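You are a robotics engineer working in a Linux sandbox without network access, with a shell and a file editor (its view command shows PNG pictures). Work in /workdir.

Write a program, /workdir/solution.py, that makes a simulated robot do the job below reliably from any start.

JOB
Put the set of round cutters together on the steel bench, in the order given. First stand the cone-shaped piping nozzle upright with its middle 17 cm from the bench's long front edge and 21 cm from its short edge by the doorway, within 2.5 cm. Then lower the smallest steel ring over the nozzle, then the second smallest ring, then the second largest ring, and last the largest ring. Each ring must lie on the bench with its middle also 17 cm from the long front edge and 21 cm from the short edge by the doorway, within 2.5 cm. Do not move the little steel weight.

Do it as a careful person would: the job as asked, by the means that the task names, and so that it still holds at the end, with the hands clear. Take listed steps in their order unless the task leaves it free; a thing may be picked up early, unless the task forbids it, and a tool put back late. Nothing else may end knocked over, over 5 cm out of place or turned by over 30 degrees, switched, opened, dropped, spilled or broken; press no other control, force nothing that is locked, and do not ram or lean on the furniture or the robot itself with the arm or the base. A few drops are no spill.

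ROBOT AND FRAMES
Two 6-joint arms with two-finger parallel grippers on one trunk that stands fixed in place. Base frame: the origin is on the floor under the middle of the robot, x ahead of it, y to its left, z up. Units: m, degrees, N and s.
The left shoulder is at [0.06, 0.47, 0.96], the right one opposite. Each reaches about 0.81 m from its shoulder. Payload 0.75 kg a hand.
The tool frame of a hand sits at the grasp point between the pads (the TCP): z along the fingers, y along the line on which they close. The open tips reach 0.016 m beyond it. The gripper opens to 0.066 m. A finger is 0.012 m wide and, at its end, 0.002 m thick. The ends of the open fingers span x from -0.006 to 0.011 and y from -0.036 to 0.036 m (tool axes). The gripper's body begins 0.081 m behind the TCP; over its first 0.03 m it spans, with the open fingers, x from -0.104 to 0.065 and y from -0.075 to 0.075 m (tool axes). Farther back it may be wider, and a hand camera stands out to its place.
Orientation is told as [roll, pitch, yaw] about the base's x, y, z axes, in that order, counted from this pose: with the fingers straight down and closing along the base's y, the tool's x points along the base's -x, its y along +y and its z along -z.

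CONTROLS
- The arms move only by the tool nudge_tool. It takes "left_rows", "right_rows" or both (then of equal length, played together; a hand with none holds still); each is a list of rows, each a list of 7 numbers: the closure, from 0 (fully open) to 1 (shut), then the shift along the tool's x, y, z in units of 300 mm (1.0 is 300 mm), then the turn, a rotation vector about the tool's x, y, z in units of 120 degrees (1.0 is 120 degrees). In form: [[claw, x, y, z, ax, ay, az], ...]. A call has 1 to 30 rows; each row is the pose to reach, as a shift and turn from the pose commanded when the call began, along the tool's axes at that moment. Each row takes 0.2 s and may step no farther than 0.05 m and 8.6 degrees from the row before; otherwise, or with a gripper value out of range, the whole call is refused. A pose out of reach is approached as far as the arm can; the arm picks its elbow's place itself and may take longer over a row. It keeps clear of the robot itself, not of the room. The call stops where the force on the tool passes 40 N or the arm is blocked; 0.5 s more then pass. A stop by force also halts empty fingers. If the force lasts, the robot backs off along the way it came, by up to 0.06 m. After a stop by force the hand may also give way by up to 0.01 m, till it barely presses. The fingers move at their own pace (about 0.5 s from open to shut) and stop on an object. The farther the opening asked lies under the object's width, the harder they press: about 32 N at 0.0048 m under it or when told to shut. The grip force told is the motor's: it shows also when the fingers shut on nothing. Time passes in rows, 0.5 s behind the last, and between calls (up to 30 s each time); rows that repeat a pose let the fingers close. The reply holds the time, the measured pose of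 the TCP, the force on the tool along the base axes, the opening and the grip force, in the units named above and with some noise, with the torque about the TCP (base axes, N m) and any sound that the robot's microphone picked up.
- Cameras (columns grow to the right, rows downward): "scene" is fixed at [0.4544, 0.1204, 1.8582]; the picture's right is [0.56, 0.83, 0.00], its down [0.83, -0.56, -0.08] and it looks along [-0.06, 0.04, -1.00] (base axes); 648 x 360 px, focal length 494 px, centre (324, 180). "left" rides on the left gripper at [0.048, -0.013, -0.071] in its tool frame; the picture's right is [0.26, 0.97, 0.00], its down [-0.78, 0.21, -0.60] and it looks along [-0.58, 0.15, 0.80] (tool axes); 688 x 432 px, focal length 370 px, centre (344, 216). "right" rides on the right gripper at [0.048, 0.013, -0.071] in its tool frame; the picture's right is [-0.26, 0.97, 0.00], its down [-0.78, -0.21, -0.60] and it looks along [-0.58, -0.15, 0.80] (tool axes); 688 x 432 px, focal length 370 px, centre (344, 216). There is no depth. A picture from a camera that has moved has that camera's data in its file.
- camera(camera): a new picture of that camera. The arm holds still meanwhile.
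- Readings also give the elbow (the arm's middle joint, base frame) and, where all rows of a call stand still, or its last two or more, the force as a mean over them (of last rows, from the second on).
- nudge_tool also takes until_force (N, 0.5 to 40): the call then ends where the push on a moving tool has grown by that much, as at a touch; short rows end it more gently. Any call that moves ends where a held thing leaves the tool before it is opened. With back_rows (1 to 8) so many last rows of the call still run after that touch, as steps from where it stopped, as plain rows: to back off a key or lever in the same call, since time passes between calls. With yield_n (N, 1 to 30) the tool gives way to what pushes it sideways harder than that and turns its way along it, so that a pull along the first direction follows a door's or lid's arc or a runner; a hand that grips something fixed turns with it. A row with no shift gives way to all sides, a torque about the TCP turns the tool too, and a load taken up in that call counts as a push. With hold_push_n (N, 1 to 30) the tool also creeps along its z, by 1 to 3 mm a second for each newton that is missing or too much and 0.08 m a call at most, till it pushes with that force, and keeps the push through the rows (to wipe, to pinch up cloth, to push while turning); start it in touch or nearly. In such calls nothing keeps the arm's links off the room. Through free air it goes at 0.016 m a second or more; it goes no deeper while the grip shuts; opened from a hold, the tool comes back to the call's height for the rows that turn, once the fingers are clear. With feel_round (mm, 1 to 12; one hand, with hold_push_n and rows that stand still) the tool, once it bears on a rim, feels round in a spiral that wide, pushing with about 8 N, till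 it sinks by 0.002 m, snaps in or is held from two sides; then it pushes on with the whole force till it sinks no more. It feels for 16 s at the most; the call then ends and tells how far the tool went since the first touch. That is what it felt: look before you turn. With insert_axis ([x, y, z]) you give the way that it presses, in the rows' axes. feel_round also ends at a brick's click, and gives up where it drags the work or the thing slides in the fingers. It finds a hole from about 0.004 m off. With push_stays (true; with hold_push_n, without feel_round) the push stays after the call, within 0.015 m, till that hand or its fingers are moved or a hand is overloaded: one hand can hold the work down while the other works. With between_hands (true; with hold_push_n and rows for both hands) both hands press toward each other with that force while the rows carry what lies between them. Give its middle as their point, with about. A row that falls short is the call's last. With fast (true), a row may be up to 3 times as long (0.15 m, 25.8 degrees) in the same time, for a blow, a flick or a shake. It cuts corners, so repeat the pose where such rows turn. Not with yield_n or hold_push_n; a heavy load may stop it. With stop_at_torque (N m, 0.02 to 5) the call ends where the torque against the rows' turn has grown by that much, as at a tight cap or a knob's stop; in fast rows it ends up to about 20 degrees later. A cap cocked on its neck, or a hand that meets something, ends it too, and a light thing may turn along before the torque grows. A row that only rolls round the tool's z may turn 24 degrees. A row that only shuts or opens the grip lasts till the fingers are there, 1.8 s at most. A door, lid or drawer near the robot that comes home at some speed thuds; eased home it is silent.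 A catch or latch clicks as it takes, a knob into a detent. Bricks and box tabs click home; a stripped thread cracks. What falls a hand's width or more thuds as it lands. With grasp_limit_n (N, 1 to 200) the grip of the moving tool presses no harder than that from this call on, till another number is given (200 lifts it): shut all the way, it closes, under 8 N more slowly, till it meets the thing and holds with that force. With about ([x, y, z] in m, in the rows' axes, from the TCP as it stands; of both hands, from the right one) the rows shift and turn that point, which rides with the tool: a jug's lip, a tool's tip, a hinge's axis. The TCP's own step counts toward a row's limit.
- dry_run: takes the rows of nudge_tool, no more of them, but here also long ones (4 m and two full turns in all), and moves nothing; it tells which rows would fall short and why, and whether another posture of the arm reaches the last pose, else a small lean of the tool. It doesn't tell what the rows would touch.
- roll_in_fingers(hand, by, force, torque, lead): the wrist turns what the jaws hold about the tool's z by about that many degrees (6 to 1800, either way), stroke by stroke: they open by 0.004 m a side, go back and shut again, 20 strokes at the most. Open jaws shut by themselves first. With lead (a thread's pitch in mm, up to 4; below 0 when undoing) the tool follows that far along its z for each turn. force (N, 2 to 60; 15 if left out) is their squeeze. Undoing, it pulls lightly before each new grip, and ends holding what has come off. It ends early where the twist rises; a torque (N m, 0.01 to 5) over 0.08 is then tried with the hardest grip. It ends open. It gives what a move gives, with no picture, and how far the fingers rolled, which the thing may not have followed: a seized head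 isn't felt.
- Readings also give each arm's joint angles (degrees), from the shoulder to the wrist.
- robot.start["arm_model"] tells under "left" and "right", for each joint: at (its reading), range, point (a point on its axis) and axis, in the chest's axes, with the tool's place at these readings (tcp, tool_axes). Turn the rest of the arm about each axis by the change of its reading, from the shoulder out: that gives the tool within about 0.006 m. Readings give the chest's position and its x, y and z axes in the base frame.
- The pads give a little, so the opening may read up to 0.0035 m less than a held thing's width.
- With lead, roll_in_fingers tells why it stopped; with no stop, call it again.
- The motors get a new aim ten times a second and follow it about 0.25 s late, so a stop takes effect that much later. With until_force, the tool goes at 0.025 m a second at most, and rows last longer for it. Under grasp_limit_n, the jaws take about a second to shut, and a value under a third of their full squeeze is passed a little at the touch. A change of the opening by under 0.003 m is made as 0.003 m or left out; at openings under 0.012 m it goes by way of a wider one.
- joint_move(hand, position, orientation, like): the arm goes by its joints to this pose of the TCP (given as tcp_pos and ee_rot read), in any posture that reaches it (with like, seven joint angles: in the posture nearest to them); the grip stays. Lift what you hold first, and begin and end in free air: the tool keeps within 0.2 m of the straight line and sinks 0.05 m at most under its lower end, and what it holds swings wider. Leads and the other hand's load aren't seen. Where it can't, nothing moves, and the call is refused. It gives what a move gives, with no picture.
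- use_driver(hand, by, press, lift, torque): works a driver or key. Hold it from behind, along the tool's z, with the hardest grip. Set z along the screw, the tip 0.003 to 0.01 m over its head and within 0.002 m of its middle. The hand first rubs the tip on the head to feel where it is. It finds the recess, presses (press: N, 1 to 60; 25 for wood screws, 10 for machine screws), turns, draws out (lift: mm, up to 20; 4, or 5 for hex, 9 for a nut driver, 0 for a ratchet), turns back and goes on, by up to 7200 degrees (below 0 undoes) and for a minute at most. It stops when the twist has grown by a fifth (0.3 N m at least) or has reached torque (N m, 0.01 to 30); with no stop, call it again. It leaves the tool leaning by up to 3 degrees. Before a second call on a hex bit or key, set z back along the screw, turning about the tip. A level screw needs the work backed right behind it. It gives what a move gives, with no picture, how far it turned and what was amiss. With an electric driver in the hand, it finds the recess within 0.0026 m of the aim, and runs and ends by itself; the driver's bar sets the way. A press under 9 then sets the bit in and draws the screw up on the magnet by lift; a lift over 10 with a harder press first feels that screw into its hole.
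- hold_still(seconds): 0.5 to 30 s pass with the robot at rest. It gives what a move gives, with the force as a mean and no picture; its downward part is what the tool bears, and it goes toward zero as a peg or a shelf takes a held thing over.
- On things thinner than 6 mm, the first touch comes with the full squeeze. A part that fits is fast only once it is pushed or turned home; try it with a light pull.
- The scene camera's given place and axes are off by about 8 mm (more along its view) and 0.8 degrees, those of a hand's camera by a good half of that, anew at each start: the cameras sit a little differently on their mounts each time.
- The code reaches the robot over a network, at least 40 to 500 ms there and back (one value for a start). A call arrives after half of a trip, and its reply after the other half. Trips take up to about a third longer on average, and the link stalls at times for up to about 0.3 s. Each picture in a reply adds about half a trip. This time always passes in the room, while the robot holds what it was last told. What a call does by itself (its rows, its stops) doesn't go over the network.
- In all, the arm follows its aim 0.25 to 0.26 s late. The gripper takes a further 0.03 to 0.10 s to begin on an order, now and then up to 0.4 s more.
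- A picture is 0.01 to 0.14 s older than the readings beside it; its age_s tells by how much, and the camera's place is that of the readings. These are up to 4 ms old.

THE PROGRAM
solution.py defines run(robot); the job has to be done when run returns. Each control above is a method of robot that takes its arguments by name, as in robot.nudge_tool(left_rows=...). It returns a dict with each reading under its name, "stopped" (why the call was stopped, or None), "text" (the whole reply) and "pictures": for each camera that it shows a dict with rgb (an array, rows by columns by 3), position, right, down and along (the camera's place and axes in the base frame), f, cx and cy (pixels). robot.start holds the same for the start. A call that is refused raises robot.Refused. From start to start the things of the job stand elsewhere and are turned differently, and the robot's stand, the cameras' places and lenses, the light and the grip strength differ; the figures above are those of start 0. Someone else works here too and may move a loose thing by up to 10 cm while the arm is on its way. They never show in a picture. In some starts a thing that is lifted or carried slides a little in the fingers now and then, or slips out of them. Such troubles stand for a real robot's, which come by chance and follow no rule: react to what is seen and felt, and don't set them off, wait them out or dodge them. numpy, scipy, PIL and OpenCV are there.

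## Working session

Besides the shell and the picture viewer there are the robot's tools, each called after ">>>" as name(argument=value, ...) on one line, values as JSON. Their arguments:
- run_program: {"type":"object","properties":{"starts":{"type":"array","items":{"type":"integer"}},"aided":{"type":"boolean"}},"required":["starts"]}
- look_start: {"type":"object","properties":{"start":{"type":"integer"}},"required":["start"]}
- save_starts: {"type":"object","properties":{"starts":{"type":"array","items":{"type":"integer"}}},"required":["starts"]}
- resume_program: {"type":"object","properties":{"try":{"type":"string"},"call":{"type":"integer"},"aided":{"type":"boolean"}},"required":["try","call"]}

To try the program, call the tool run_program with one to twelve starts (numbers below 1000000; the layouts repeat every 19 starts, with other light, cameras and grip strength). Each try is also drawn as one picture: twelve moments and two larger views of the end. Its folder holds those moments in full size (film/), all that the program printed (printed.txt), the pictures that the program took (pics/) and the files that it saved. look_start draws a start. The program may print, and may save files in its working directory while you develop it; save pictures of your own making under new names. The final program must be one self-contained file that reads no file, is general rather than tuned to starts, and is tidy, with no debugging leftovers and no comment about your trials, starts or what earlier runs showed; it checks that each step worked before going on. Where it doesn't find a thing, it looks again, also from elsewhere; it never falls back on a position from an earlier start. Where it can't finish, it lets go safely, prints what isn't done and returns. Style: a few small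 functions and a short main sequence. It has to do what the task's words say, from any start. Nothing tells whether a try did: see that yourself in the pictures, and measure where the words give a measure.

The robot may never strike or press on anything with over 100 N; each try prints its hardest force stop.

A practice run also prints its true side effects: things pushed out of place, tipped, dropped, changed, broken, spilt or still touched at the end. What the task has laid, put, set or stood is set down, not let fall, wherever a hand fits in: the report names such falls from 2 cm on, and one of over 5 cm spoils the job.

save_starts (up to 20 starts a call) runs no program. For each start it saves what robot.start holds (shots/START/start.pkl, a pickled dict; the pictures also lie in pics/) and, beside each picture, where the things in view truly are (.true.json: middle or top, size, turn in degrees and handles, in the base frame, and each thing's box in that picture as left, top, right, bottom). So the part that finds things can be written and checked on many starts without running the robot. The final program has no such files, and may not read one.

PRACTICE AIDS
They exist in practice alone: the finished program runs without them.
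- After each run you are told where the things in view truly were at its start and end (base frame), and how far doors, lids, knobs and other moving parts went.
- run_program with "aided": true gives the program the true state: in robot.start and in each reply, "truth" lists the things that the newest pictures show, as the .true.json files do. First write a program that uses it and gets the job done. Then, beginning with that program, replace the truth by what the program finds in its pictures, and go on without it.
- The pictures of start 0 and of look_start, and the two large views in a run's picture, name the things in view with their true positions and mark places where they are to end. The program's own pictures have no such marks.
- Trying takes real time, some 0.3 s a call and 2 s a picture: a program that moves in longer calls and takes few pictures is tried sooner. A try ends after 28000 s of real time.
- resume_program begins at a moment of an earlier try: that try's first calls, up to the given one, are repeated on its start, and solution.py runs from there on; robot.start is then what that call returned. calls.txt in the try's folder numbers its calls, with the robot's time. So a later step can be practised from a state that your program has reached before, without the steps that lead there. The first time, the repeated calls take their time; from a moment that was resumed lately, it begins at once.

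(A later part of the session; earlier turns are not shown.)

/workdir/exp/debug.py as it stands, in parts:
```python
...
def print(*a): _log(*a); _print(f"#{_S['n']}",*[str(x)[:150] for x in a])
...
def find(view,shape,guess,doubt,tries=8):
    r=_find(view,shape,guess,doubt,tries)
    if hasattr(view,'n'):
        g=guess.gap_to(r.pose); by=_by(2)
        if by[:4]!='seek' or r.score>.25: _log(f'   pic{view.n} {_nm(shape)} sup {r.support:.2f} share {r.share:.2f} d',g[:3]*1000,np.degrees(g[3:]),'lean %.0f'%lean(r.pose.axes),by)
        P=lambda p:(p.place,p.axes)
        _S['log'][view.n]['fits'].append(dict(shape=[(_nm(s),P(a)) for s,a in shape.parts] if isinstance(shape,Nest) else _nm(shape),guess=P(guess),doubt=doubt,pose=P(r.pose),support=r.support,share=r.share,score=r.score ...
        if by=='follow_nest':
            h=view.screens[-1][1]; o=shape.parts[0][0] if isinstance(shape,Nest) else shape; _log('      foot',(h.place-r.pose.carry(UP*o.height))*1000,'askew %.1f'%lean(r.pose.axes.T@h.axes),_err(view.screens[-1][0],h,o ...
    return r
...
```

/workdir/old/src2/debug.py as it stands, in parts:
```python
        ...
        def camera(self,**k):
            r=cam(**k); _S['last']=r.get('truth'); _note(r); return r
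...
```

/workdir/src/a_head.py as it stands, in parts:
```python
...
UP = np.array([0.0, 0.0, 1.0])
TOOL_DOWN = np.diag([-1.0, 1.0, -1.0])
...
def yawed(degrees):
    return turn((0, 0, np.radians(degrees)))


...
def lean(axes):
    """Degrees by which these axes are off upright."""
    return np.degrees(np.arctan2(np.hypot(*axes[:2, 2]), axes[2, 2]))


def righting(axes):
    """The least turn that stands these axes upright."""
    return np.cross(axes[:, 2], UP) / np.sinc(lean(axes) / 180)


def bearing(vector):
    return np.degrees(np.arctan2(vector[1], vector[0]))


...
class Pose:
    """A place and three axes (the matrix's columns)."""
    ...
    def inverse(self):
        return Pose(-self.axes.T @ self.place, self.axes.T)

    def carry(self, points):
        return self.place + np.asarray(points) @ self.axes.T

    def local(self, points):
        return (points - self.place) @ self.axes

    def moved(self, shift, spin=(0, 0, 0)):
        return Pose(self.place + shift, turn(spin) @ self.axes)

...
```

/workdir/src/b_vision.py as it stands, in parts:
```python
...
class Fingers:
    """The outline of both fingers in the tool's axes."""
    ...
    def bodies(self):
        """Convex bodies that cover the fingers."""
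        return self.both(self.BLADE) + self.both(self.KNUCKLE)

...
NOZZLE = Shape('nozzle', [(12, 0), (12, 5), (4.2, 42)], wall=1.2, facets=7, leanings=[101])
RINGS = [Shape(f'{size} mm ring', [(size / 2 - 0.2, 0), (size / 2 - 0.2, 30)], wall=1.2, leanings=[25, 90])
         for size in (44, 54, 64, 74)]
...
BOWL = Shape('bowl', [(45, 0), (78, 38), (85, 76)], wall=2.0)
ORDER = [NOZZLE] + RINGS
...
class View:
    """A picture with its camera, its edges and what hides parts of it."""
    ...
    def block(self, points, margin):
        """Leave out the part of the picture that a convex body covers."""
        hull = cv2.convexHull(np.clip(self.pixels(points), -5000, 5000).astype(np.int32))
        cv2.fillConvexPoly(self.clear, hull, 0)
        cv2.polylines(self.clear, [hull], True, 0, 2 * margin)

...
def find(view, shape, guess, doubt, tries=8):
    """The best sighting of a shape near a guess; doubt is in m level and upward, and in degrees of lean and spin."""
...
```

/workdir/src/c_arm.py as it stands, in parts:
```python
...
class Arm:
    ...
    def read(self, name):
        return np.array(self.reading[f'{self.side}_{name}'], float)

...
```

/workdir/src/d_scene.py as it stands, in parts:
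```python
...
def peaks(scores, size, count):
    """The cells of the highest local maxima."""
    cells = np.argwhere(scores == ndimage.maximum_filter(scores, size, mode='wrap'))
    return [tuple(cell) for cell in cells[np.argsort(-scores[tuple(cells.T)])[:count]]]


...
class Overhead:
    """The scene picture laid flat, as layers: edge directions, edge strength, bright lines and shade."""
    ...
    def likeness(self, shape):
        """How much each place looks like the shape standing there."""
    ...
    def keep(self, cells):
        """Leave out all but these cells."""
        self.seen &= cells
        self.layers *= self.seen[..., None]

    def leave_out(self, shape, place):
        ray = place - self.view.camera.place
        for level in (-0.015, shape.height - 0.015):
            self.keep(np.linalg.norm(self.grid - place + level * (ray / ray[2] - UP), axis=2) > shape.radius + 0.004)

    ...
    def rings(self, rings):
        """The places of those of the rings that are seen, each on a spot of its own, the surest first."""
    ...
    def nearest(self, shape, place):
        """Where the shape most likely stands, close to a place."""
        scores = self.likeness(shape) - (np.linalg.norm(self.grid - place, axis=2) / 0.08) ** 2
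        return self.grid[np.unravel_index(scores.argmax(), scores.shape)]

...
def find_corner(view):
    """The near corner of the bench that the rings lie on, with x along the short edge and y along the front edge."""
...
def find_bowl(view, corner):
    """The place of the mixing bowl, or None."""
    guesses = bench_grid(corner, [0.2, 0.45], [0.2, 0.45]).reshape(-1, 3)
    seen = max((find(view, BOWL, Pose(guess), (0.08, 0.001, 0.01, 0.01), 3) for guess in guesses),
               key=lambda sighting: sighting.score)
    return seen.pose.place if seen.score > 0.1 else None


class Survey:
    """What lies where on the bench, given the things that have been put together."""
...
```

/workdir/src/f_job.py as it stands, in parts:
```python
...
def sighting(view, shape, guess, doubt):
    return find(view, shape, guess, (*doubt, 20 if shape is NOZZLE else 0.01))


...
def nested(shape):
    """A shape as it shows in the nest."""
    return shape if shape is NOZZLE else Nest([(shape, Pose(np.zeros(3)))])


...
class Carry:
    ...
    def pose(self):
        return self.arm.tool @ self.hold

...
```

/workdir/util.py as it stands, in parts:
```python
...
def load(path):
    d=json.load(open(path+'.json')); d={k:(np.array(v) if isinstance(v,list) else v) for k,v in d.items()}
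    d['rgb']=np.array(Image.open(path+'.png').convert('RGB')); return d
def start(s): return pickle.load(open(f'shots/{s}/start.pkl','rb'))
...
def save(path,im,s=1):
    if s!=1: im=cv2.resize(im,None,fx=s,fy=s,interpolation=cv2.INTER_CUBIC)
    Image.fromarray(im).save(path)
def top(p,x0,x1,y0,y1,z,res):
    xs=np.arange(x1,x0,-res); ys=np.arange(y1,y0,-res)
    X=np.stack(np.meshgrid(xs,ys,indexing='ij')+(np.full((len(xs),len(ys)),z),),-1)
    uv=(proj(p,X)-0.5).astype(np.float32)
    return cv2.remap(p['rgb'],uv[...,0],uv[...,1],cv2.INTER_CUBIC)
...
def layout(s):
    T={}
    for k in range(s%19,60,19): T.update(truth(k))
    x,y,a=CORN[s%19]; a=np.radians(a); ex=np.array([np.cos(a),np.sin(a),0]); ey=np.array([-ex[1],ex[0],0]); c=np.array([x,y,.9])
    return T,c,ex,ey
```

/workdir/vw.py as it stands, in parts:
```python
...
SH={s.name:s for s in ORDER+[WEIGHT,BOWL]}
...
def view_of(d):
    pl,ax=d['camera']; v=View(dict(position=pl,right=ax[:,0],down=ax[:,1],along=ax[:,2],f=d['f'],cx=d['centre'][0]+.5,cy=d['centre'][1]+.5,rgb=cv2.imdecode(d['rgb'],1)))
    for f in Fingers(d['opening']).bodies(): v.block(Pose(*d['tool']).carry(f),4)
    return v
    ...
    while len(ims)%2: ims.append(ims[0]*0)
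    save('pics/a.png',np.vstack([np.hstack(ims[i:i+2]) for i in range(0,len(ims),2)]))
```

View /workdir/runs/036_start71/film.png

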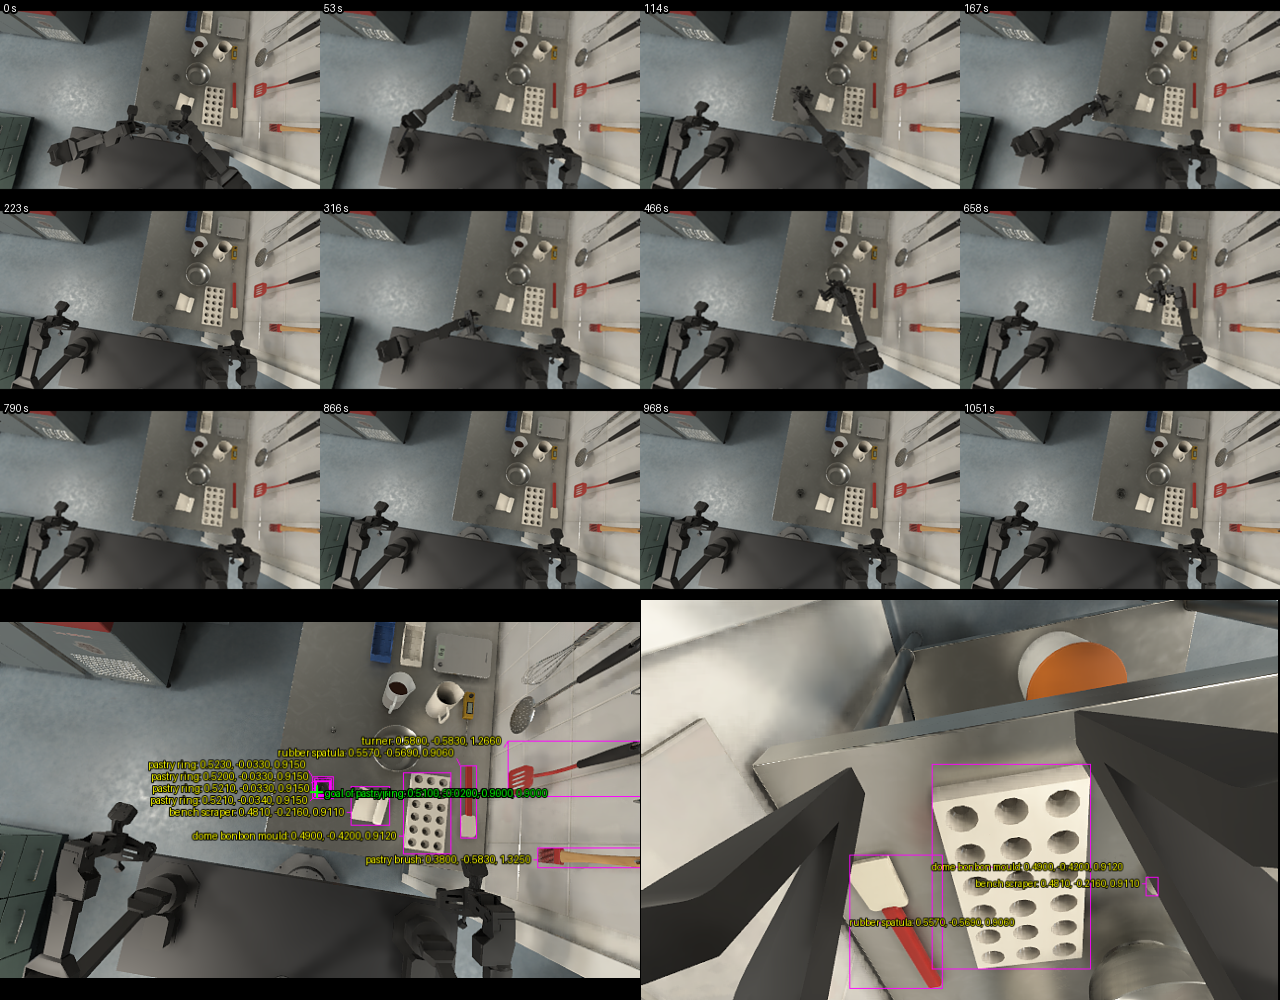

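```bash
cd /workdir; cat > mont.py <<'E'
import sys,glob
from util import *
run=sys.argv[1]; ims=[]; cols=int(sys.argv[2])
for a in sys.argv[3:]:
    f=glob.glob(f'runs/{run}/pics/{int(a):03d}_*.png')[-1]; p=load(f[:-4]); im=p['rgb']
    if 'scene' in f:
        im=top(p,.25,.25+.432*1.2,-.42,-.42+.688*1.2,.915,.0012)[:432,:688]
    im=cv2.resize(im,(688,432)).copy(); cv2.putText(im,f.split('/')[-1][:-4],(5,20),0,.7,(255,255,0),2); ims.append(im)
while len(ims)%cols: ims.append(ims[0]*0)
save('pics/a.png',np.vstack([np.hstack(ims[i:i+cols]) for i in range(0,len(ims),cols)]))
E
python mont.py 036_start71 2 3 31 74 115 128 220; ls runs/036_start71/pics | grep png | tail -12 | tr '\n' ' '; sed -n '1,135p' runs/036_start71/calls.txt | cut -c1-90 | grep -n -i "camera\|joint" | head -50
```

```text
265_scene.png 266_scene.png 268_right.png 270_right.png 274_right.png 279_right.png 281_right.png 284_right.png 291_right.png 297_right.png 299_scene.png 301_right.png 1:1 2.6 s joint_move
2:2 4.3 s joint_move
3:3 4.5 s camera
5:5 29.6 s camera
9:9 37.3 s camera
14:14 48.2 s camera
24:24 68.5 s camera
27:27 90.7 s camera
29:29 95.0 s camera
33:33 102.8 s camera
40:40 114.3 s camera
42:42 117.4 s camera
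43:43 118.3 s camera
49:49 126.9 s camera
55:55 137.1 s camera
58:58 154.2 s camera
60:60 167.1 s camera
62:62 170.6 s camera
66:66 177.7 s camera
71:71 185.3 s camera
73:73 188.6 s camera
77:77 194.1 s camera
83:83 202.3 s camera
91:91 216.1 s camera
93:93 223.3 s camera
95:95 235.5 s camera
97:97 261.1 s camera
99:99 274.9 s camera
102:102 295.3 s camera
104:104 316.1 s camera
106:106 329.8 s camera
108:108 344.3 s camera
110:110 355.3 s camera
113:113 376.4 s camera
115:115 389.7 s camera
117:117 402.2 s camera
119:119 412.9 s camera
121:121 425.6 s camera
123:123 438.3 s camera
125:125 451.7 s camera
127:127 465.8 s camera
131:131 514.8 s camera
133:133 528.1 s camera
```

View /workdir/pics/a.png

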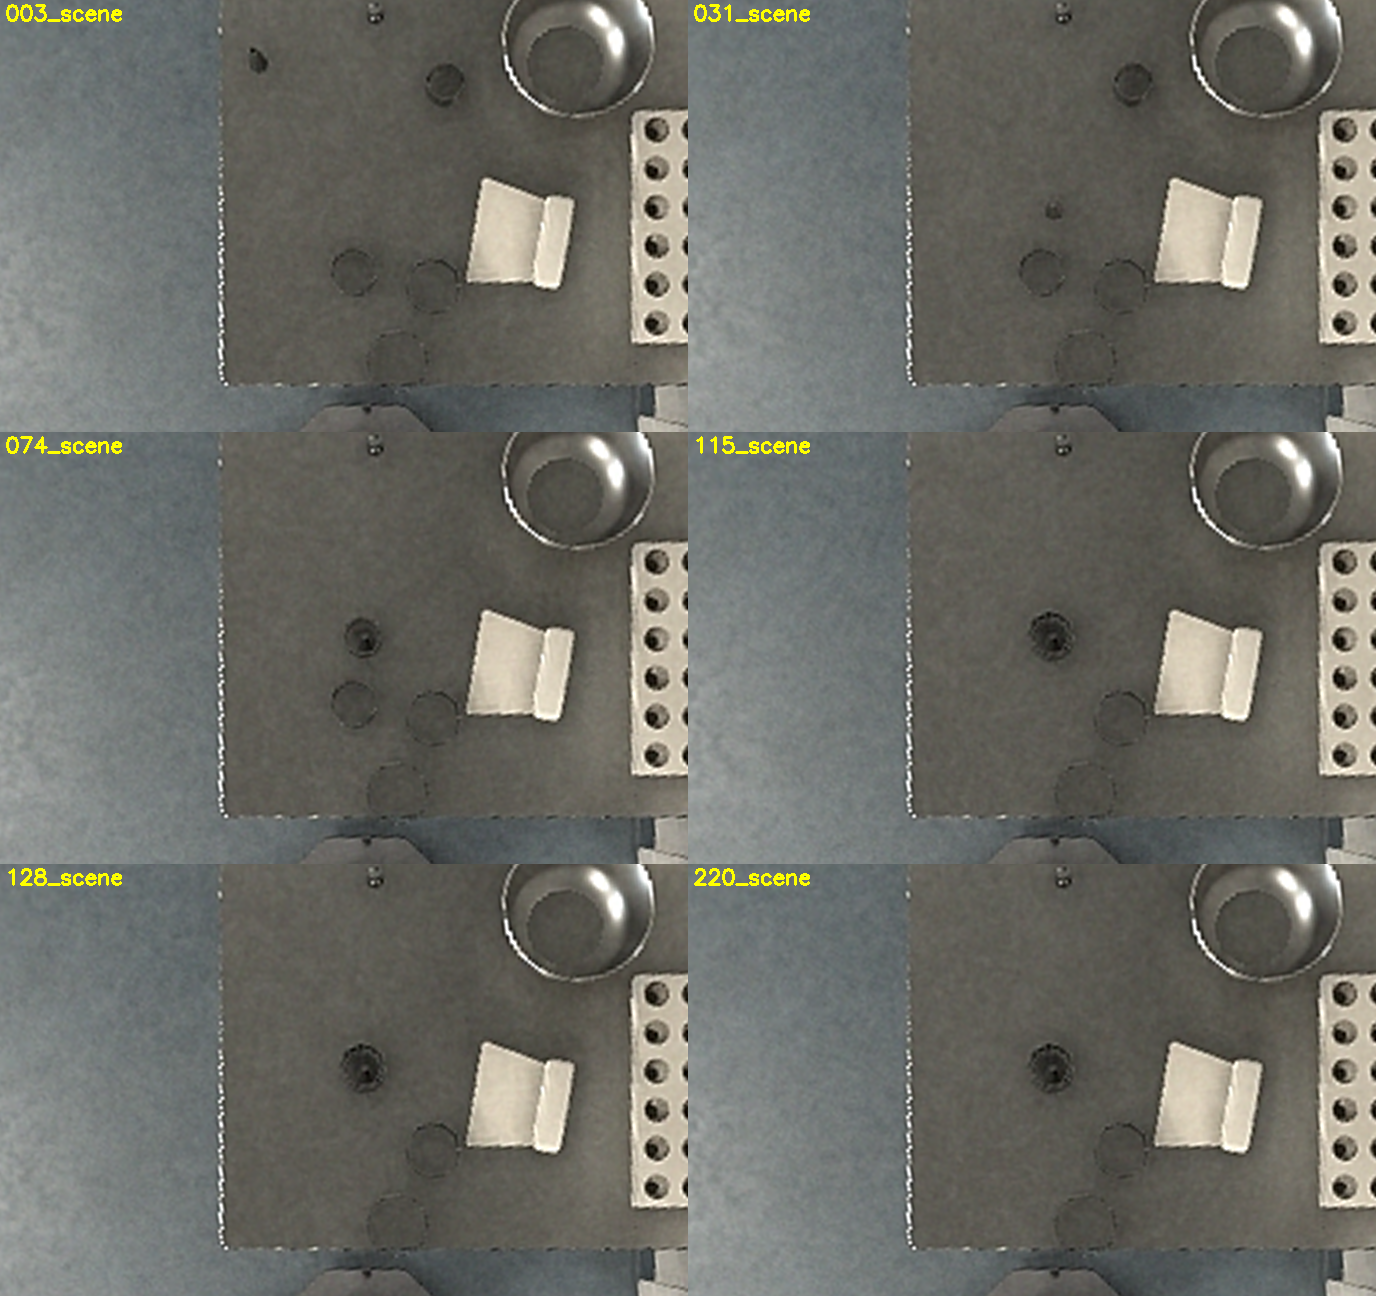

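```bash
cd /workdir; python mont.py 036_start71 2 112 118 121 124 131 138; export OMP_NUM_THREADS=1 OPENBLAS_NUM_THREADS=1; cat > t71.py <<'E'
from util import *
import glob
exec(''.join(open(f).read() for f in sorted(glob.glob('src/[a-f]_*.py'))))
v=View(load('runs/036_start71/pics/003_scene')); c=find_corner(v); print(c.place,bearing(c.axes[:,0]))
for n,k in ((3,0),(31,1),(74,2),(115,3),(128,3),(136,3),(220,3),(224,3),(265,4),(266,4),(299,5)):
    s=Survey(View(load(f'runs/036_start71/pics/{n:03d}_scene')),c,ORDER[:k])
    print(n,s.goal[:2].round(3),s.nest[:2].round(3),{r.name[:2]:p[:2].round(3).tolist() for r,p in s.rings.items()},[p[:2].round(3).tolist() for p in s.small])
E
python t71.py
```

```text
[0.3056941  0.14037947 0.9       ] -89.5
3 [ 0.517 -0.028] [ 0.517 -0.028] {'44': [0.668, -0.126], '54': [0.444, -0.018], '64': [0.426, -0.114]} [[0.698, 0.098], [0.756, -0.044]]
31 [ 0.517 -0.028] [ 0.518 -0.034] {'44': [0.668, -0.126], '54': [0.444, -0.018], '64': [0.426, -0.112]} [[0.756, -0.044], [0.686, -0.564]]
74 [ 0.517 -0.028] [ 0.522 -0.028] {'54': [0.444, -0.018], '74': [0.324, -0.6], '64': [0.426, -0.114]} [[0.756, -0.044], [0.686, -0.564]]
115 [ 0.517 -0.028] [ 0.516 -0.03 ] {'64': [0.426, -0.114], '74': [0.322, -0.6]} [[0.756, -0.044]]
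128 [ 0.517 -0.028] [ 0.526 -0.028] {'64': [0.426, -0.114], '74': [0.338, -0.6]} [[0.756, -0.044]]
136 [ 0.517 -0.028] [ 0.526 -0.028] {'64': [0.426, -0.114], '74': [0.334, -0.6]} [[0.756, -0.044]]
220 [ 0.517 -0.028] [ 0.516 -0.03 ] {'74': [0.332, -0.6], '64': [0.426, -0.114]} [[0.322, 0.124], [0.756, -0.044], [0.688, -0.566]]
224 [ 0.517 -0.028] [ 0.516 -0.03 ] {'74': [0.332, -0.6], '64': [0.426, -0.114]} [[0.756, -0.044]]
265 [ 0.517 -0.028] [ 0.522 -0.028] {'74': [0.33, -0.6]} [[0.756, -0.044], [0.33, -0.044]]
266 [ 0.517 -0.028] [ 0.522 -0.028] {'74': [0.33, -0.6]} [[0.32, 0.124], [0.334, -0.044], [0.756, -0.044], [0.686, -0.564]]
299 [ 0.517 -0.028] [ 0.53  -0.036] {} [[0.756, -0.044]]
```

View /workdir/pics/a.png

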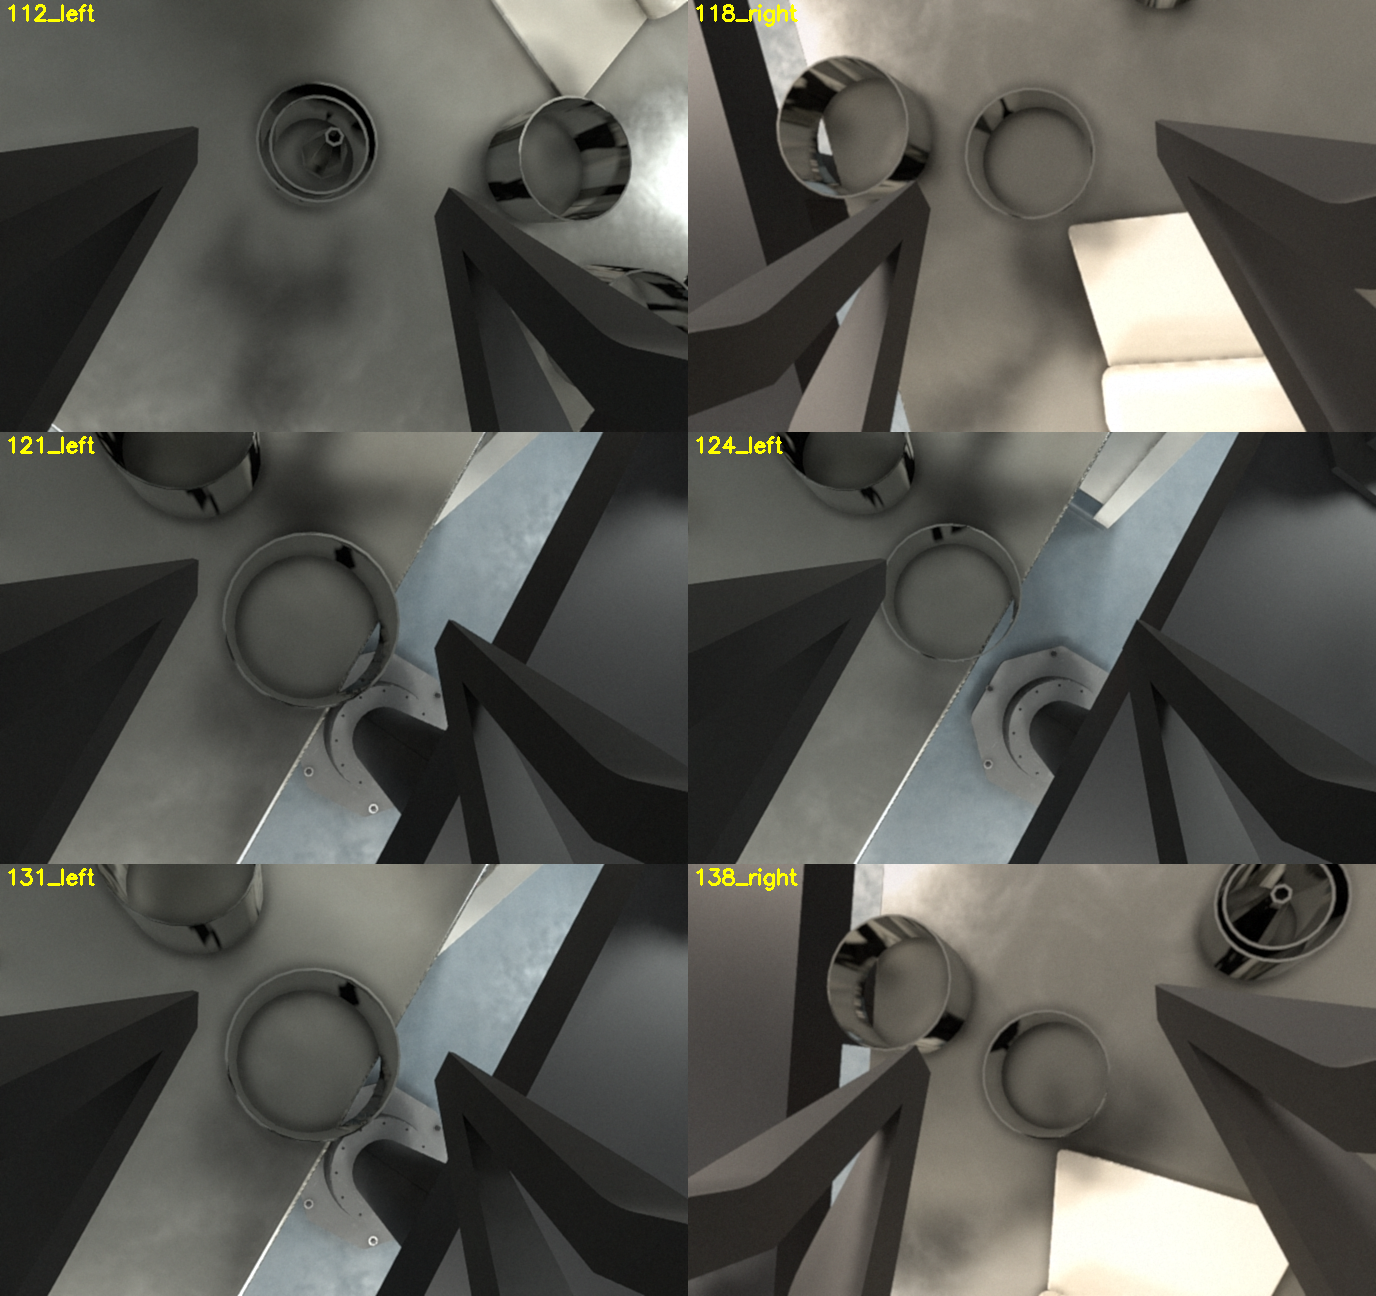

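```bash
cd /workdir; export OMP_NUM_THREADS=1 OPENBLAS_NUM_THREADS=1; cat runs/036_start71/pics/118_right.json | head -c 900; echo; cat > t71.py <<'E'
from util import *
import glob,sys
np.set_printoptions(precision=1,suppress=True,linewidth=200)
exec(''.join(open(f).read() for f in sorted(glob.glob('src/[a-f]_*.py'))))
RUN='runs/036_start71/pics/'
def cam(p): return View(p).camera
TOLD0={}
def told_of(p,side):
    s=1 if side=='right' else -1
    ax=np.array([[-.26*s,.97,0],[-.78,-.21*s,-.6],[-.58,-.15*s,.8]]).T
    st=start(0); m=Pose(st[side+'_tcp_pos'],Rotation.from_euler('xyz',st[side+'_ee_rot'],degrees=True).as_matrix()@TOOL_DOWN).inverse()@cam(st['pictures'][side])
    return cam(p)@m.inverse()
seat={}
for side in('left','right'):
    p=load(RUN+'000_'+side); t=told_of(p,side); seen=find(View(p),Fingers(.066),t,(0.004,0.005,0.01,0.01)); seat[side]=seen.pose.inverse()@t; print(side,seat[side].place*1000,seen.support)
def fit(n,side,shape,place,doubt=(.016,.012,5)):
    p=load(RUN+f'{n:03d}_{side}'); t=told_of(p,side); v=View(p,t@seat[side]@t.inverse())
    for f in Fingers(.066).bodies(): v.block(t.carry(f),4)
    s=sighting(v,shape,Pose(place),doubt); ih=t.inverse()@s.pose; tw=righting(s.pose.axes); q=t.moved(0,tw)@ih
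    sh=np.array([.06,.47*(1 if side=='left' else -1),.96])
    print(n,side,getattr(shape,'name','nest'),'sup %.2f'%s.support,'raw',(s.pose.place-place)*1000,'levelled',(q.place-place)*1000,'twist',np.degrees(tw@yawed(bearing(t.place-sh))))
fit(6,'left',NOZZLE,np.array([.698,.098,.9]))
fit(35,'right',RINGS[0],np.array([.668,-.126,.9]))
fit(38,'right',NOZZLE,np.array([.518,-.034,.9]))
fit(70,'right',nested(RINGS[0]),np.array([.518,-.034,.9]))
fit(77,'left',RINGS[1],np.array([.444,-.018,.9]))
fit(79,'left',nested(RINGS[0]),np.array([.522,-.028,.9]))
fit(112,'left',nested(RINGS[1]),np.array([.522,-.028,.9]))
for n in (118,138,226): fit(n,'right',RINGS[2],np.array([.426,-.114,.9]))
for n in (228,232,237): fit(n,'right',nested(RINGS[1]),np.array([.516,-.03,.9]))
E
python t71.py
```

```text
{"position": [0.4285, -0.1321, 1.0923], "right": [0.9736, -0.2198, -0.0612], "down": [-0.211, -0.9693, 0.1262], "along": [-0.087, -0.1101, -0.9901], "f": 370.3, "cx": 344.0, "cy": 216.0, "age_s": 0.043}
left [4.9 4.5 2.6] 0.8419619700156187
right [ 4.6 -2.1 -1.3] 0.8402348709555069
6 left nozzle sup 0.77 raw [-5.3 -1.4 -2.4] levelled [ 3.5 -7.7 11. ] twist [-0.9 -8.3  0. ]
35 right 44 mm ring sup 0.77 raw [-3.   2.3  1.1] levelled [-7.5 12.7  1.1] twist [ 6.7 -0.9  0. ]
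38 right nozzle sup 0.66 raw [8.1 6.8 8.9] levelled [-2.  14.6  3.4] twist [7.5 0.6 0. ]
70 right nest sup 0.73 raw [ 7.  11.  14.7] levelled [-0.8 17.5 11. ] twist [6.6 0.3 0. ]
77 left 54 mm ring sup 0.76 raw [-7.7  5.3  1.4] levelled [-6.2  4.1  2.1] twist [ 0.2 -1.1  0. ]
79 left nest sup 0.78 raw [-6.2  5.   1.3] levelled [-5.3  3.6  1.8] twist [-0.2 -0.9  0. ]
112 left nest sup 0.88 raw [ -3.8  -3.1 -35.6] levelled [ -1.6  -6.9 -34.1] twist [-0.4 -1.7  0. ]
118 right 64 mm ring sup 0.78 raw [ -9.4  -8.4 -15.5] levelled [-14.    5.6 -12.5] twist [ 6.4 -2.9  0. ]
138 right 64 mm ring sup 0.76 raw [ -6.2 -10.6 -14.4] levelled [-11.9   4.4 -14.6] twist [ 7. -3.  0.]
226 right 64 mm ring sup 0.75 raw [ -6.1  -5.3 -11.4] levelled [-11.2   7.6  -9.1] twist [ 6.3 -2.5  0. ]
228 right nest sup 0.92 raw [  1.5  -0.3 -12.9] levelled [ -3.1   8.1 -12. ] twist [ 5.  -1.4  0. ]
232 right nest sup 0.00 raw [0. 0. 0.] levelled [-0. -0.  0.] twist [0. 0. 0.]
237 right nest sup 0.00 raw [15.8 24.7  1.5] levelled [19.7 25.6  7.4] twist [-1.6 -2.4  0. ]
```

```bash
cd /workdir; export OMP_NUM_THREADS=1 OPENBLAS_NUM_THREADS=1; cat > tg.py <<'E'
from util import *
import glob,sys
np.set_printoptions(precision=1,suppress=True,linewidth=200)
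exec(''.join(open(f).read() for f in sorted(glob.glob('src/[a-f]_*.py'))))
for s in map(int,sys.argv[2:]):
    fs=sorted(glob.glob(f'runs/{sys.argv[1]}_start{s}/pics/*_scene.png'))[1:]
    T,c0,ex,ey=layout(s); g=c0+.17*ex+.21*ey
    v=View(load(fs[0][:-4])); c=find_corner(v); sv=Survey(v,c,[])
    d={r.name[:2]:(p-T['r'+r.name[:2]]['centre'])[:2]*1000 for r,p in sv.rings.items()}; m=np.median(list(d.values()),0)
    print(s,'yaw',bearing(c.axes[:,0])-bearing(ex),'corner err',(c.place-c0)[:2]*1000,'goal err',(sv.goal-g)[:2]*1000,'rings err',d,'net goal err',(sv.goal-g)[:2]*1000-m)
    k=0
    for f in fs[1:]:
        v=View(load(f[:-4])); out=[]
        for k in range(1,6):
            top=Overhead(v); p=top.nearest(ORDER[k-1],sv.goal); out.append(((p-sv.goal)[:2]*1000).round().astype(int).tolist())
        print('   ',f[-13:],out)
E
python tg.py 036 64 66 71
```

```text
64 yaw 1.0 corner err [ 6.8 12.6] goal err [ 6.2 17.3] rings err {'44': array([-3., 13.]), '64': array([-0., 16.]), '54': array([-2., 13.]), '74': array([ 0., 17.])} net goal err [7.2 2.8]
    032_scene.png [[6, 2], [-2, 12], [-6, 14], [8, -4], [2, -6]]
    081_scene.png [[4, 2], [6, 2], [6, 6], [-4, 2], [-4, 10]]
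    122_scene.png [[4, 2], [8, 0], [6, 0], [8, 4], [8, 10]]
    168_scene.png [[4, -2], [6, 2], [2, -4], [8, -2], [8, 4]]
    217_scene.png [[4, 2], [8, 2], [2, -2], [4, 0], [10, 2]]
66 yaw 0.5 corner err [ 10.3 -19.1] goal err [ 11.8 -17.3] rings err {'54': array([  9., -11.]), '64': array([10., -9.]), '44': array([ 8., -9.]), '74': array([ 11., -12.])} net goal err [ 2.3 -7.3]
    031_scene.png [[4, -3], [0, 9], [-4, 13], [-10, 13], [-6, -19]]
    079_scene.png [[6, 1], [6, -1], [8, 3], [2, 5], [-4, 9]]
    121_scene.png [[4, -3], [6, -1], [6, -3], [8, 1], [8, 7]]
    157_scene.png [[4, -3], [6, 1], [8, 5], [4, -3], [6, 1]]
    194_scene.png [[4, -3], [6, -1], [4, 9], [-2, 9], [4, -3]]
71 yaw 0.5 corner err [ 5.7 -9.6] goal err [ 7.2 -7.8] rings err {'44': array([ 6., -2.]), '54': array([ 7., -3.]), '64': array([ 6., -4.])} net goal err [ 1.2 -4.8]
    031_scene.png [[1, -6], [1, -14], [11, -6], [17, -10], [-13, -2]]
    074_scene.png [[1, -6], [5, 0], [3, -2], [3, -10], [-9, 0]]
    115_scene.png [[1, -6], [5, 0], [-1, -2], [3, -2], [-3, -2]]
    128_scene.png [[1, -4], [5, 0], [9, 0], [3, 0], [-3, -2]]
    136_scene.png [[1, -4], [5, 0], [9, 0], [3, 0], [-3, 0]]
    147_scene.png [[1, -6], [5, 0], [9, 0], [3, 0], [-3, -2]]
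    154_scene.png [[1, -4], [5, 0], [-1, -2], [3, 0], [-3, 0]]
    170_scene.png [[1, -6], [5, 0], [9, 0], [3, 0], [-3, -2]]
    179_scene.png [[1, -4], [5, 0], [-1, -2], [3, -2], [1, 6]]
    191_scene.png [[1, -4], [5, 0], [9, 0], [3, -2], [-3, -2]]
    207_scene.png [[-1, -4], [5, 0], [9, 0], [3, -2], [-3, -2]]
    220_scene.png [[1, -4], [5, 0], [-1, -2], [3, 0], [-3, 0]]
    224_scene.png [[1, -6], [5, 0], [-1, -2], [3, 0], [-3, -2]]
    265_scene.png [[1, 0], [11, -4], [5, -6], [5, 0], [9, -4]]
    266_scene.png [[1, -2], [11, -4], [5, -6], [5, 0], [9, -4]]
    299_scene.png [[7, -6], [7, -8], [-1, -10], [-3, -8], [13, -8]]
```

```bash
cd /workdir; export OMP_NUM_THREADS=1 OPENBLAS_NUM_THREADS=1; cat > tg2.py <<'E'
from util import *
import glob,sys,re,os
np.set_printoptions(precision=1,suppress=True,linewidth=200)
exec(''.join(open(f).read() for f in sorted(glob.glob('src/[a-f]_*.py'))))
seen={}
for f in sorted(glob.glob('runs/*_start*/pics/003_scene.png')):
    seen[int(re.search(r'start(\d+)',f).group(1))]=f
out={}
for s,f in sorted(seen.items())[int(sys.argv[1])::2]:
    T,c0,ex,ey=layout(s); g=c0+.17*ex+.21*ey
    v=View(load(f[:-4])); c=find_corner(v); sv=Survey(v,c,[])
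    d=[(p-T['r'+r.name[:2]]['centre'])[:2]*1000 for r,p in sv.rings.items()]; m=np.median(d,0)
    e=np.r_[(sv.goal-g)[:2]*1000-m,0]; ec=np.r_[(c.place-c0)[:2]*1000-m,0]
    out[s]=dict(f=f,corner=(c.place,c.axes),m=m,rings={r.name[:2]:p for r,p in sv.rings.items()})
    print(s,'yaw %.1f'%(bearing(c.axes[:,0])-bearing(ex)),'corner',np.array([ec@ex,ec@ey]),'goal',np.array([e@ex,e@ey]),'%.1f'%np.linalg.norm(e),'n',len(d),flush=True)
pickle.dump(out,open(f'/tmp/corners{sys.argv[1]}.pkl','wb'))
E
(python tg2.py 0 > /tmp/a0.txt & python tg2.py 1 > /tmp/a1.txt; wait); cat /tmp/a0.txt /tmp/a1.txt | sort -n
```

```text
0 yaw 0.5 corner [ 5.  -1.5] goal [3.1 0. ] 3.1 n 4
2 yaw -0.5 corner [-2.1 -2.7] goal [-0.3 -4.2] 4.2 n 4
3 yaw 1.5 corner [ 3.7 -6.4] goal [-1.8 -2. ] 2.7 n 4
4 yaw -0.5 corner [-0.   5.1] goal [1.8 3.6] 4.0 n 4
5 yaw 0.0 corner [0.4 0.4] goal [0.4 0.4] 0.6 n 4
6 yaw -1.0 corner [-3.8 -1.9] goal [-0.1 -4.9] 4.9 n 4
7 yaw 0.0 corner [-0.1  4.9] goal [-0.1  4.9] 4.9 n 4
8 yaw -0.5 corner [-0.9  1.3] goal [ 0.9 -0.2] 1.0 n 4
9 yaw 1.0 corner [ 4.9 -4.1] goal [ 1.2 -1.2] 1.7 n 4
10 yaw 0.0 corner [ 2.6 -0.3] goal [ 2.6 -0.3] 2.7 n 4
11 yaw 0.0 corner [0.4 1.5] goal [0.4 1.5] 1.6 n 4
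13 yaw -1.5 corner [-4.5 -1.5] goal [ 1. -6.] 6.1 n 4
14 yaw 0.5 corner [ 7.1 -0.5] goal [5.3 1. ] 5.4 n 4
15 yaw 0.5 corner [5.  0.3] goal [3.2 1.8] 3.7 n 4
16 yaw -1.0 corner [-7.   0.1] goal [-3.4 -2.9] 4.4 n 4
17 yaw -1.0 corner [-4.6  1.6] goal [-1.  -1.4] 1.7 n 4
18 yaw 1.0 corner [ 2.1 -2.8] goal [-1.6  0.2] 1.6 n 4
20 yaw 1.0 corner [ 2.2 -2.9] goal [-1.4  0.1] 1.5 n 4
21 yaw 0.5 corner [0.5 1.2] goal [-1.3  2.6] 2.9 n 4
22 yaw -1.0 corner [-6.1 -0.3] goal [-2.5 -3.3] 4.2 n 4
23 yaw 2.0 corner [ 5.7 -6. ] goal [-1.7 -0.2] 1.7 n 4
24 yaw -0.5 corner [-3.2  1.6] goal [-1.4  0.1] 1.4 n 4
25 yaw 1.0 corner [ 0.8 -4.1] goal [-2.9 -1.1] 3.1 n 4
26 yaw 1.0 corner [ 4.1 -1.3] goal [0.4 1.7] 1.7 n 4
27 yaw 0.0 corner [0.9 0.9] goal [0.9 0.9] 1.3 n 4
28 yaw -0.5 corner [-3.7 -1.7] goal [-1.8 -3.2] 3.7 n 4
31 yaw 1.0 corner [ 8.4 -1.9] goal [4.8 1. ] 4.9 n 4
32 yaw -2.0 corner [-5.6 -0.2] goal [ 1.6 -6.2] 6.4 n 4
33 yaw 0.0 corner [-3.5 -1.5] goal [-3.5 -1.5] 3.8 n 4
34 yaw -2.0 corner [-2.7  4.4] goal [ 4.5 -1.7] 4.8 n 4
35 yaw 0.5 corner [4.1 0.2] goal [2.3 1.6] 2.8 n 4
36 yaw -0.5 corner [1.5 2.8] goal [3.3 1.3] 3.5 n 4
42 yaw -0.5 corner [0.5 4.5] goal [2.3 3. ] 3.8 n 4
43 yaw -0.5 corner [1.8 1.6] goal [3.6 0.1] 3.6 n 4
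44 yaw 1.0 corner [ 6.2 -2. ] goal [2.5 0.9] 2.7 n 4
47 yaw 1.0 corner [ 2.9 -7.5] goal [-0.8 -4.5] 4.6 n 4
49 yaw 0.0 corner [0.  1.9] goal [0.  1.9] 1.9 n 4
52 yaw 0.5 corner [ 2.1 -0.6] goal [0.3 0.9] 1.0 n 4
60 yaw -0.5 corner [4.7 4.8] goal [6.5 3.3] 7.3 n 4
61 yaw 0.5 corner [2.  0.5] goal [0.2 1.9] 1.9 n 4
62 yaw 0.0 corner [ 0.4 -2.1] goal [ 0.4 -2.1] 2.1 n 4
63 yaw 0.0 corner [ 6.5 -1. ] goal [ 6.5 -1. ] 6.6 n 4
65 yaw 1.0 corner [ 5.5 -1.2] goal [1.8 1.7] 2.5 n 4
66 yaw 0.5 corner [9.1 0.8] goal [7.3 2.3] 7.6 n 4
68 yaw 0.0 corner [ 2.5 -0.6] goal [ 2.5 -0.6] 2.6 n 4
69 yaw 0.5 corner [2.3 2.3] goal [0.4 3.7] 3.8 n 4
70 yaw 0.0 corner [-1.  -3.5] goal [-1.  -3.5] 3.6 n 4
71 yaw 0.5 corner [ 6.6 -0.3] goal [4.8 1.2] 4.9 n 3
```

```bash
cd /workdir; export OMP_NUM_THREADS=1 OPENBLAS_NUM_THREADS=1; cat > tid.py <<'E'
from vw import *
import re
out=[]
runs=[f for f in sorted(glob.glob('runs/0[23]*/data.pkl')) if not re.search('02[2-57-9]_|03[0-3]_|034_start31',f)][int(sys.argv[1])::2]
for f in runs:
    for i,d in enumerate(pickle.load(open(f,'rb'))):
        for fit in d['fits']:
            if fit['by']=='inspect' and isinstance(fit['shape'],str) and 'ring' in fit['shape'] and fit['support']>.55:
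                v=view_of(d); sh=SH[fit['shape']]; pose=Pose(*fit['pose']); row=[]
                k=RINGS.index(sh)
                for j in (k-1,k,k+1):
                    if not 0<=j<4: row.append(np.nan); continue
                    o=RINGS[j]; rim=pose.carry(UP*sh.height); g=pose.moved((rim-v.camera.place)*(o.radius/sh.radius-1))
                    row.append(sighting(v,o,g,(.003,.003,3)).support)
                dz=(pose.place-fit['guess'][0])[2]*1000
                print(f[5:-9],i,sh.name[:2],'%.2f %.2f %.2f'%tuple(row),'dz %.0f'%dz,'lean %.0f'%lean(pose.axes),flush=True)
E
(python tid.py 0 > /tmp/a0.txt & python tid.py 1 > /tmp/a1.txt; wait); cat /tmp/a0.txt /tmp/a1.txt > /tmp/id.txt; python - <<'E'
import numpy as np
R=[l.split() for l in open('/tmp/id.txt')]
A=np.array([[float(x) for x in (r[2],r[3],r[4],r[5],r[7])] for r in R]); print(len(A))
for k in (44,54,64,74):
    a=A[A[:,0]==k]
    for nm,c in(('smaller',1),('larger',3)):
        d=a[:,2]-a[:,c]
        if np.isfinite(d).any(): print(k,nm,len(d),np.percentile(d,[0,5,25,50,100]).round(2))
print('dz',np.percentile(A[:,4],[0,1,5,50,95,99,100]))
E
```

```text
142
44 larger 45 [0.01 0.01 0.03 0.07 0.14]
54 smaller 32 [0.   0.06 0.09 0.12 0.18]
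54 larger 32 [-0.02  0.02  0.05  0.06  0.12]
64 smaller 33 [0.05 0.06 0.09 0.11 0.18]
64 larger 33 [-0.01  0.01  0.04  0.06  0.14]
74 smaller 32 [0.03 0.06 0.08 0.12 0.19]
dz [-16.   -14.59  -5.     1.     7.    10.59  11.  ]
```

```bash
cd /workdir; export OMP_NUM_THREADS=1 OPENBLAS_NUM_THREADS=1; cat > t71b.py <<'E'
from util import *
import glob
np.set_printoptions(precision=2,suppress=True,linewidth=200)
exec(''.join(open(f).read() for f in sorted(glob.glob('src/[a-f]_*.py'))))
v=View(load('runs/036_start71/pics/003_scene')); c=find_corner(v)
for n,k in ((3,0),(265,4),(266,4)):
    v=View(load(f'runs/036_start71/pics/{n:03d}_scene')); top=Overhead(v); top.keep((c.local(top.grid)[..., :2] > 0.008).all(2))
    if k: top.leave_out(RINGS[2],np.array([.522,-.028,.9]))
    top.leave_out(BOWL,find_bowl(v,c))
    for r in RINGS[2:]:
        sc=top.likeness(r)*top.seen
        print(n,r.name,[(top.grid[p][:2].round(3).tolist(),round(float(sc[p]),2)) for p in peaks(sc,35,8)])
E
python t71b.py; python mont.py 036_start71 2 265 268 270 274 297 301
```

```text
3 64 mm ring [([0.426, -0.114], 0.43), ([0.442, -0.02], 0.42), ([0.662, -0.132], 0.41), ([0.338, -0.6], 0.39), ([0.918, -0.334], 0.34), ([0.848, -0.292], 0.33), ([0.948, -0.266], 0.33), ([0.948, -0.446], 0.32)]
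3 74 mm ring [([0.424, -0.112], 0.38), ([0.928, -0.35], 0.36), ([0.662, -0.138], 0.35), ([0.332, -0.6], 0.35), ([0.838, -0.286], 0.34), ([0.336, -0.068], 0.33), ([0.446, -0.028], 0.32), ([0.54, -0.54], 0.32)]
265 64 mm ring [([0.336, -0.6], 0.46), ([0.92, -0.336], 0.36), ([0.868, -0.308], 0.35), ([0.34, -0.064], 0.34), ([0.948, -0.266], 0.33), ([0.944, -0.45], 0.32), ([0.93, -0.184], 0.29), ([0.668, -0.398], 0.29)]
265 74 mm ring [([0.33, -0.6], 0.48), ([0.924, -0.346], 0.37), ([0.334, -0.068], 0.36), ([0.87, -0.314], 0.33), ([0.4, -0.6], 0.33), ([0.476, -0.314], 0.31), ([0.54, -0.54], 0.3), ([0.92, -0.532], 0.29)]
266 64 mm ring [([0.336, -0.6], 0.49), ([0.918, -0.334], 0.37), ([0.34, -0.064], 0.33), ([0.948, -0.268], 0.33), ([0.948, -0.446], 0.32), ([0.932, -0.184], 0.31), ([0.916, -0.54], 0.3), ([0.328, -0.378], 0.3)]
266 74 mm ring [([0.33, -0.6], 0.49), ([0.336, -0.068], 0.38), ([0.922, -0.344], 0.36), ([0.838, -0.286], 0.34), ([0.398, -0.6], 0.33), ([0.54, -0.54], 0.32), ([0.476, -0.314], 0.31), ([0.92, -0.532], 0.3)]
```

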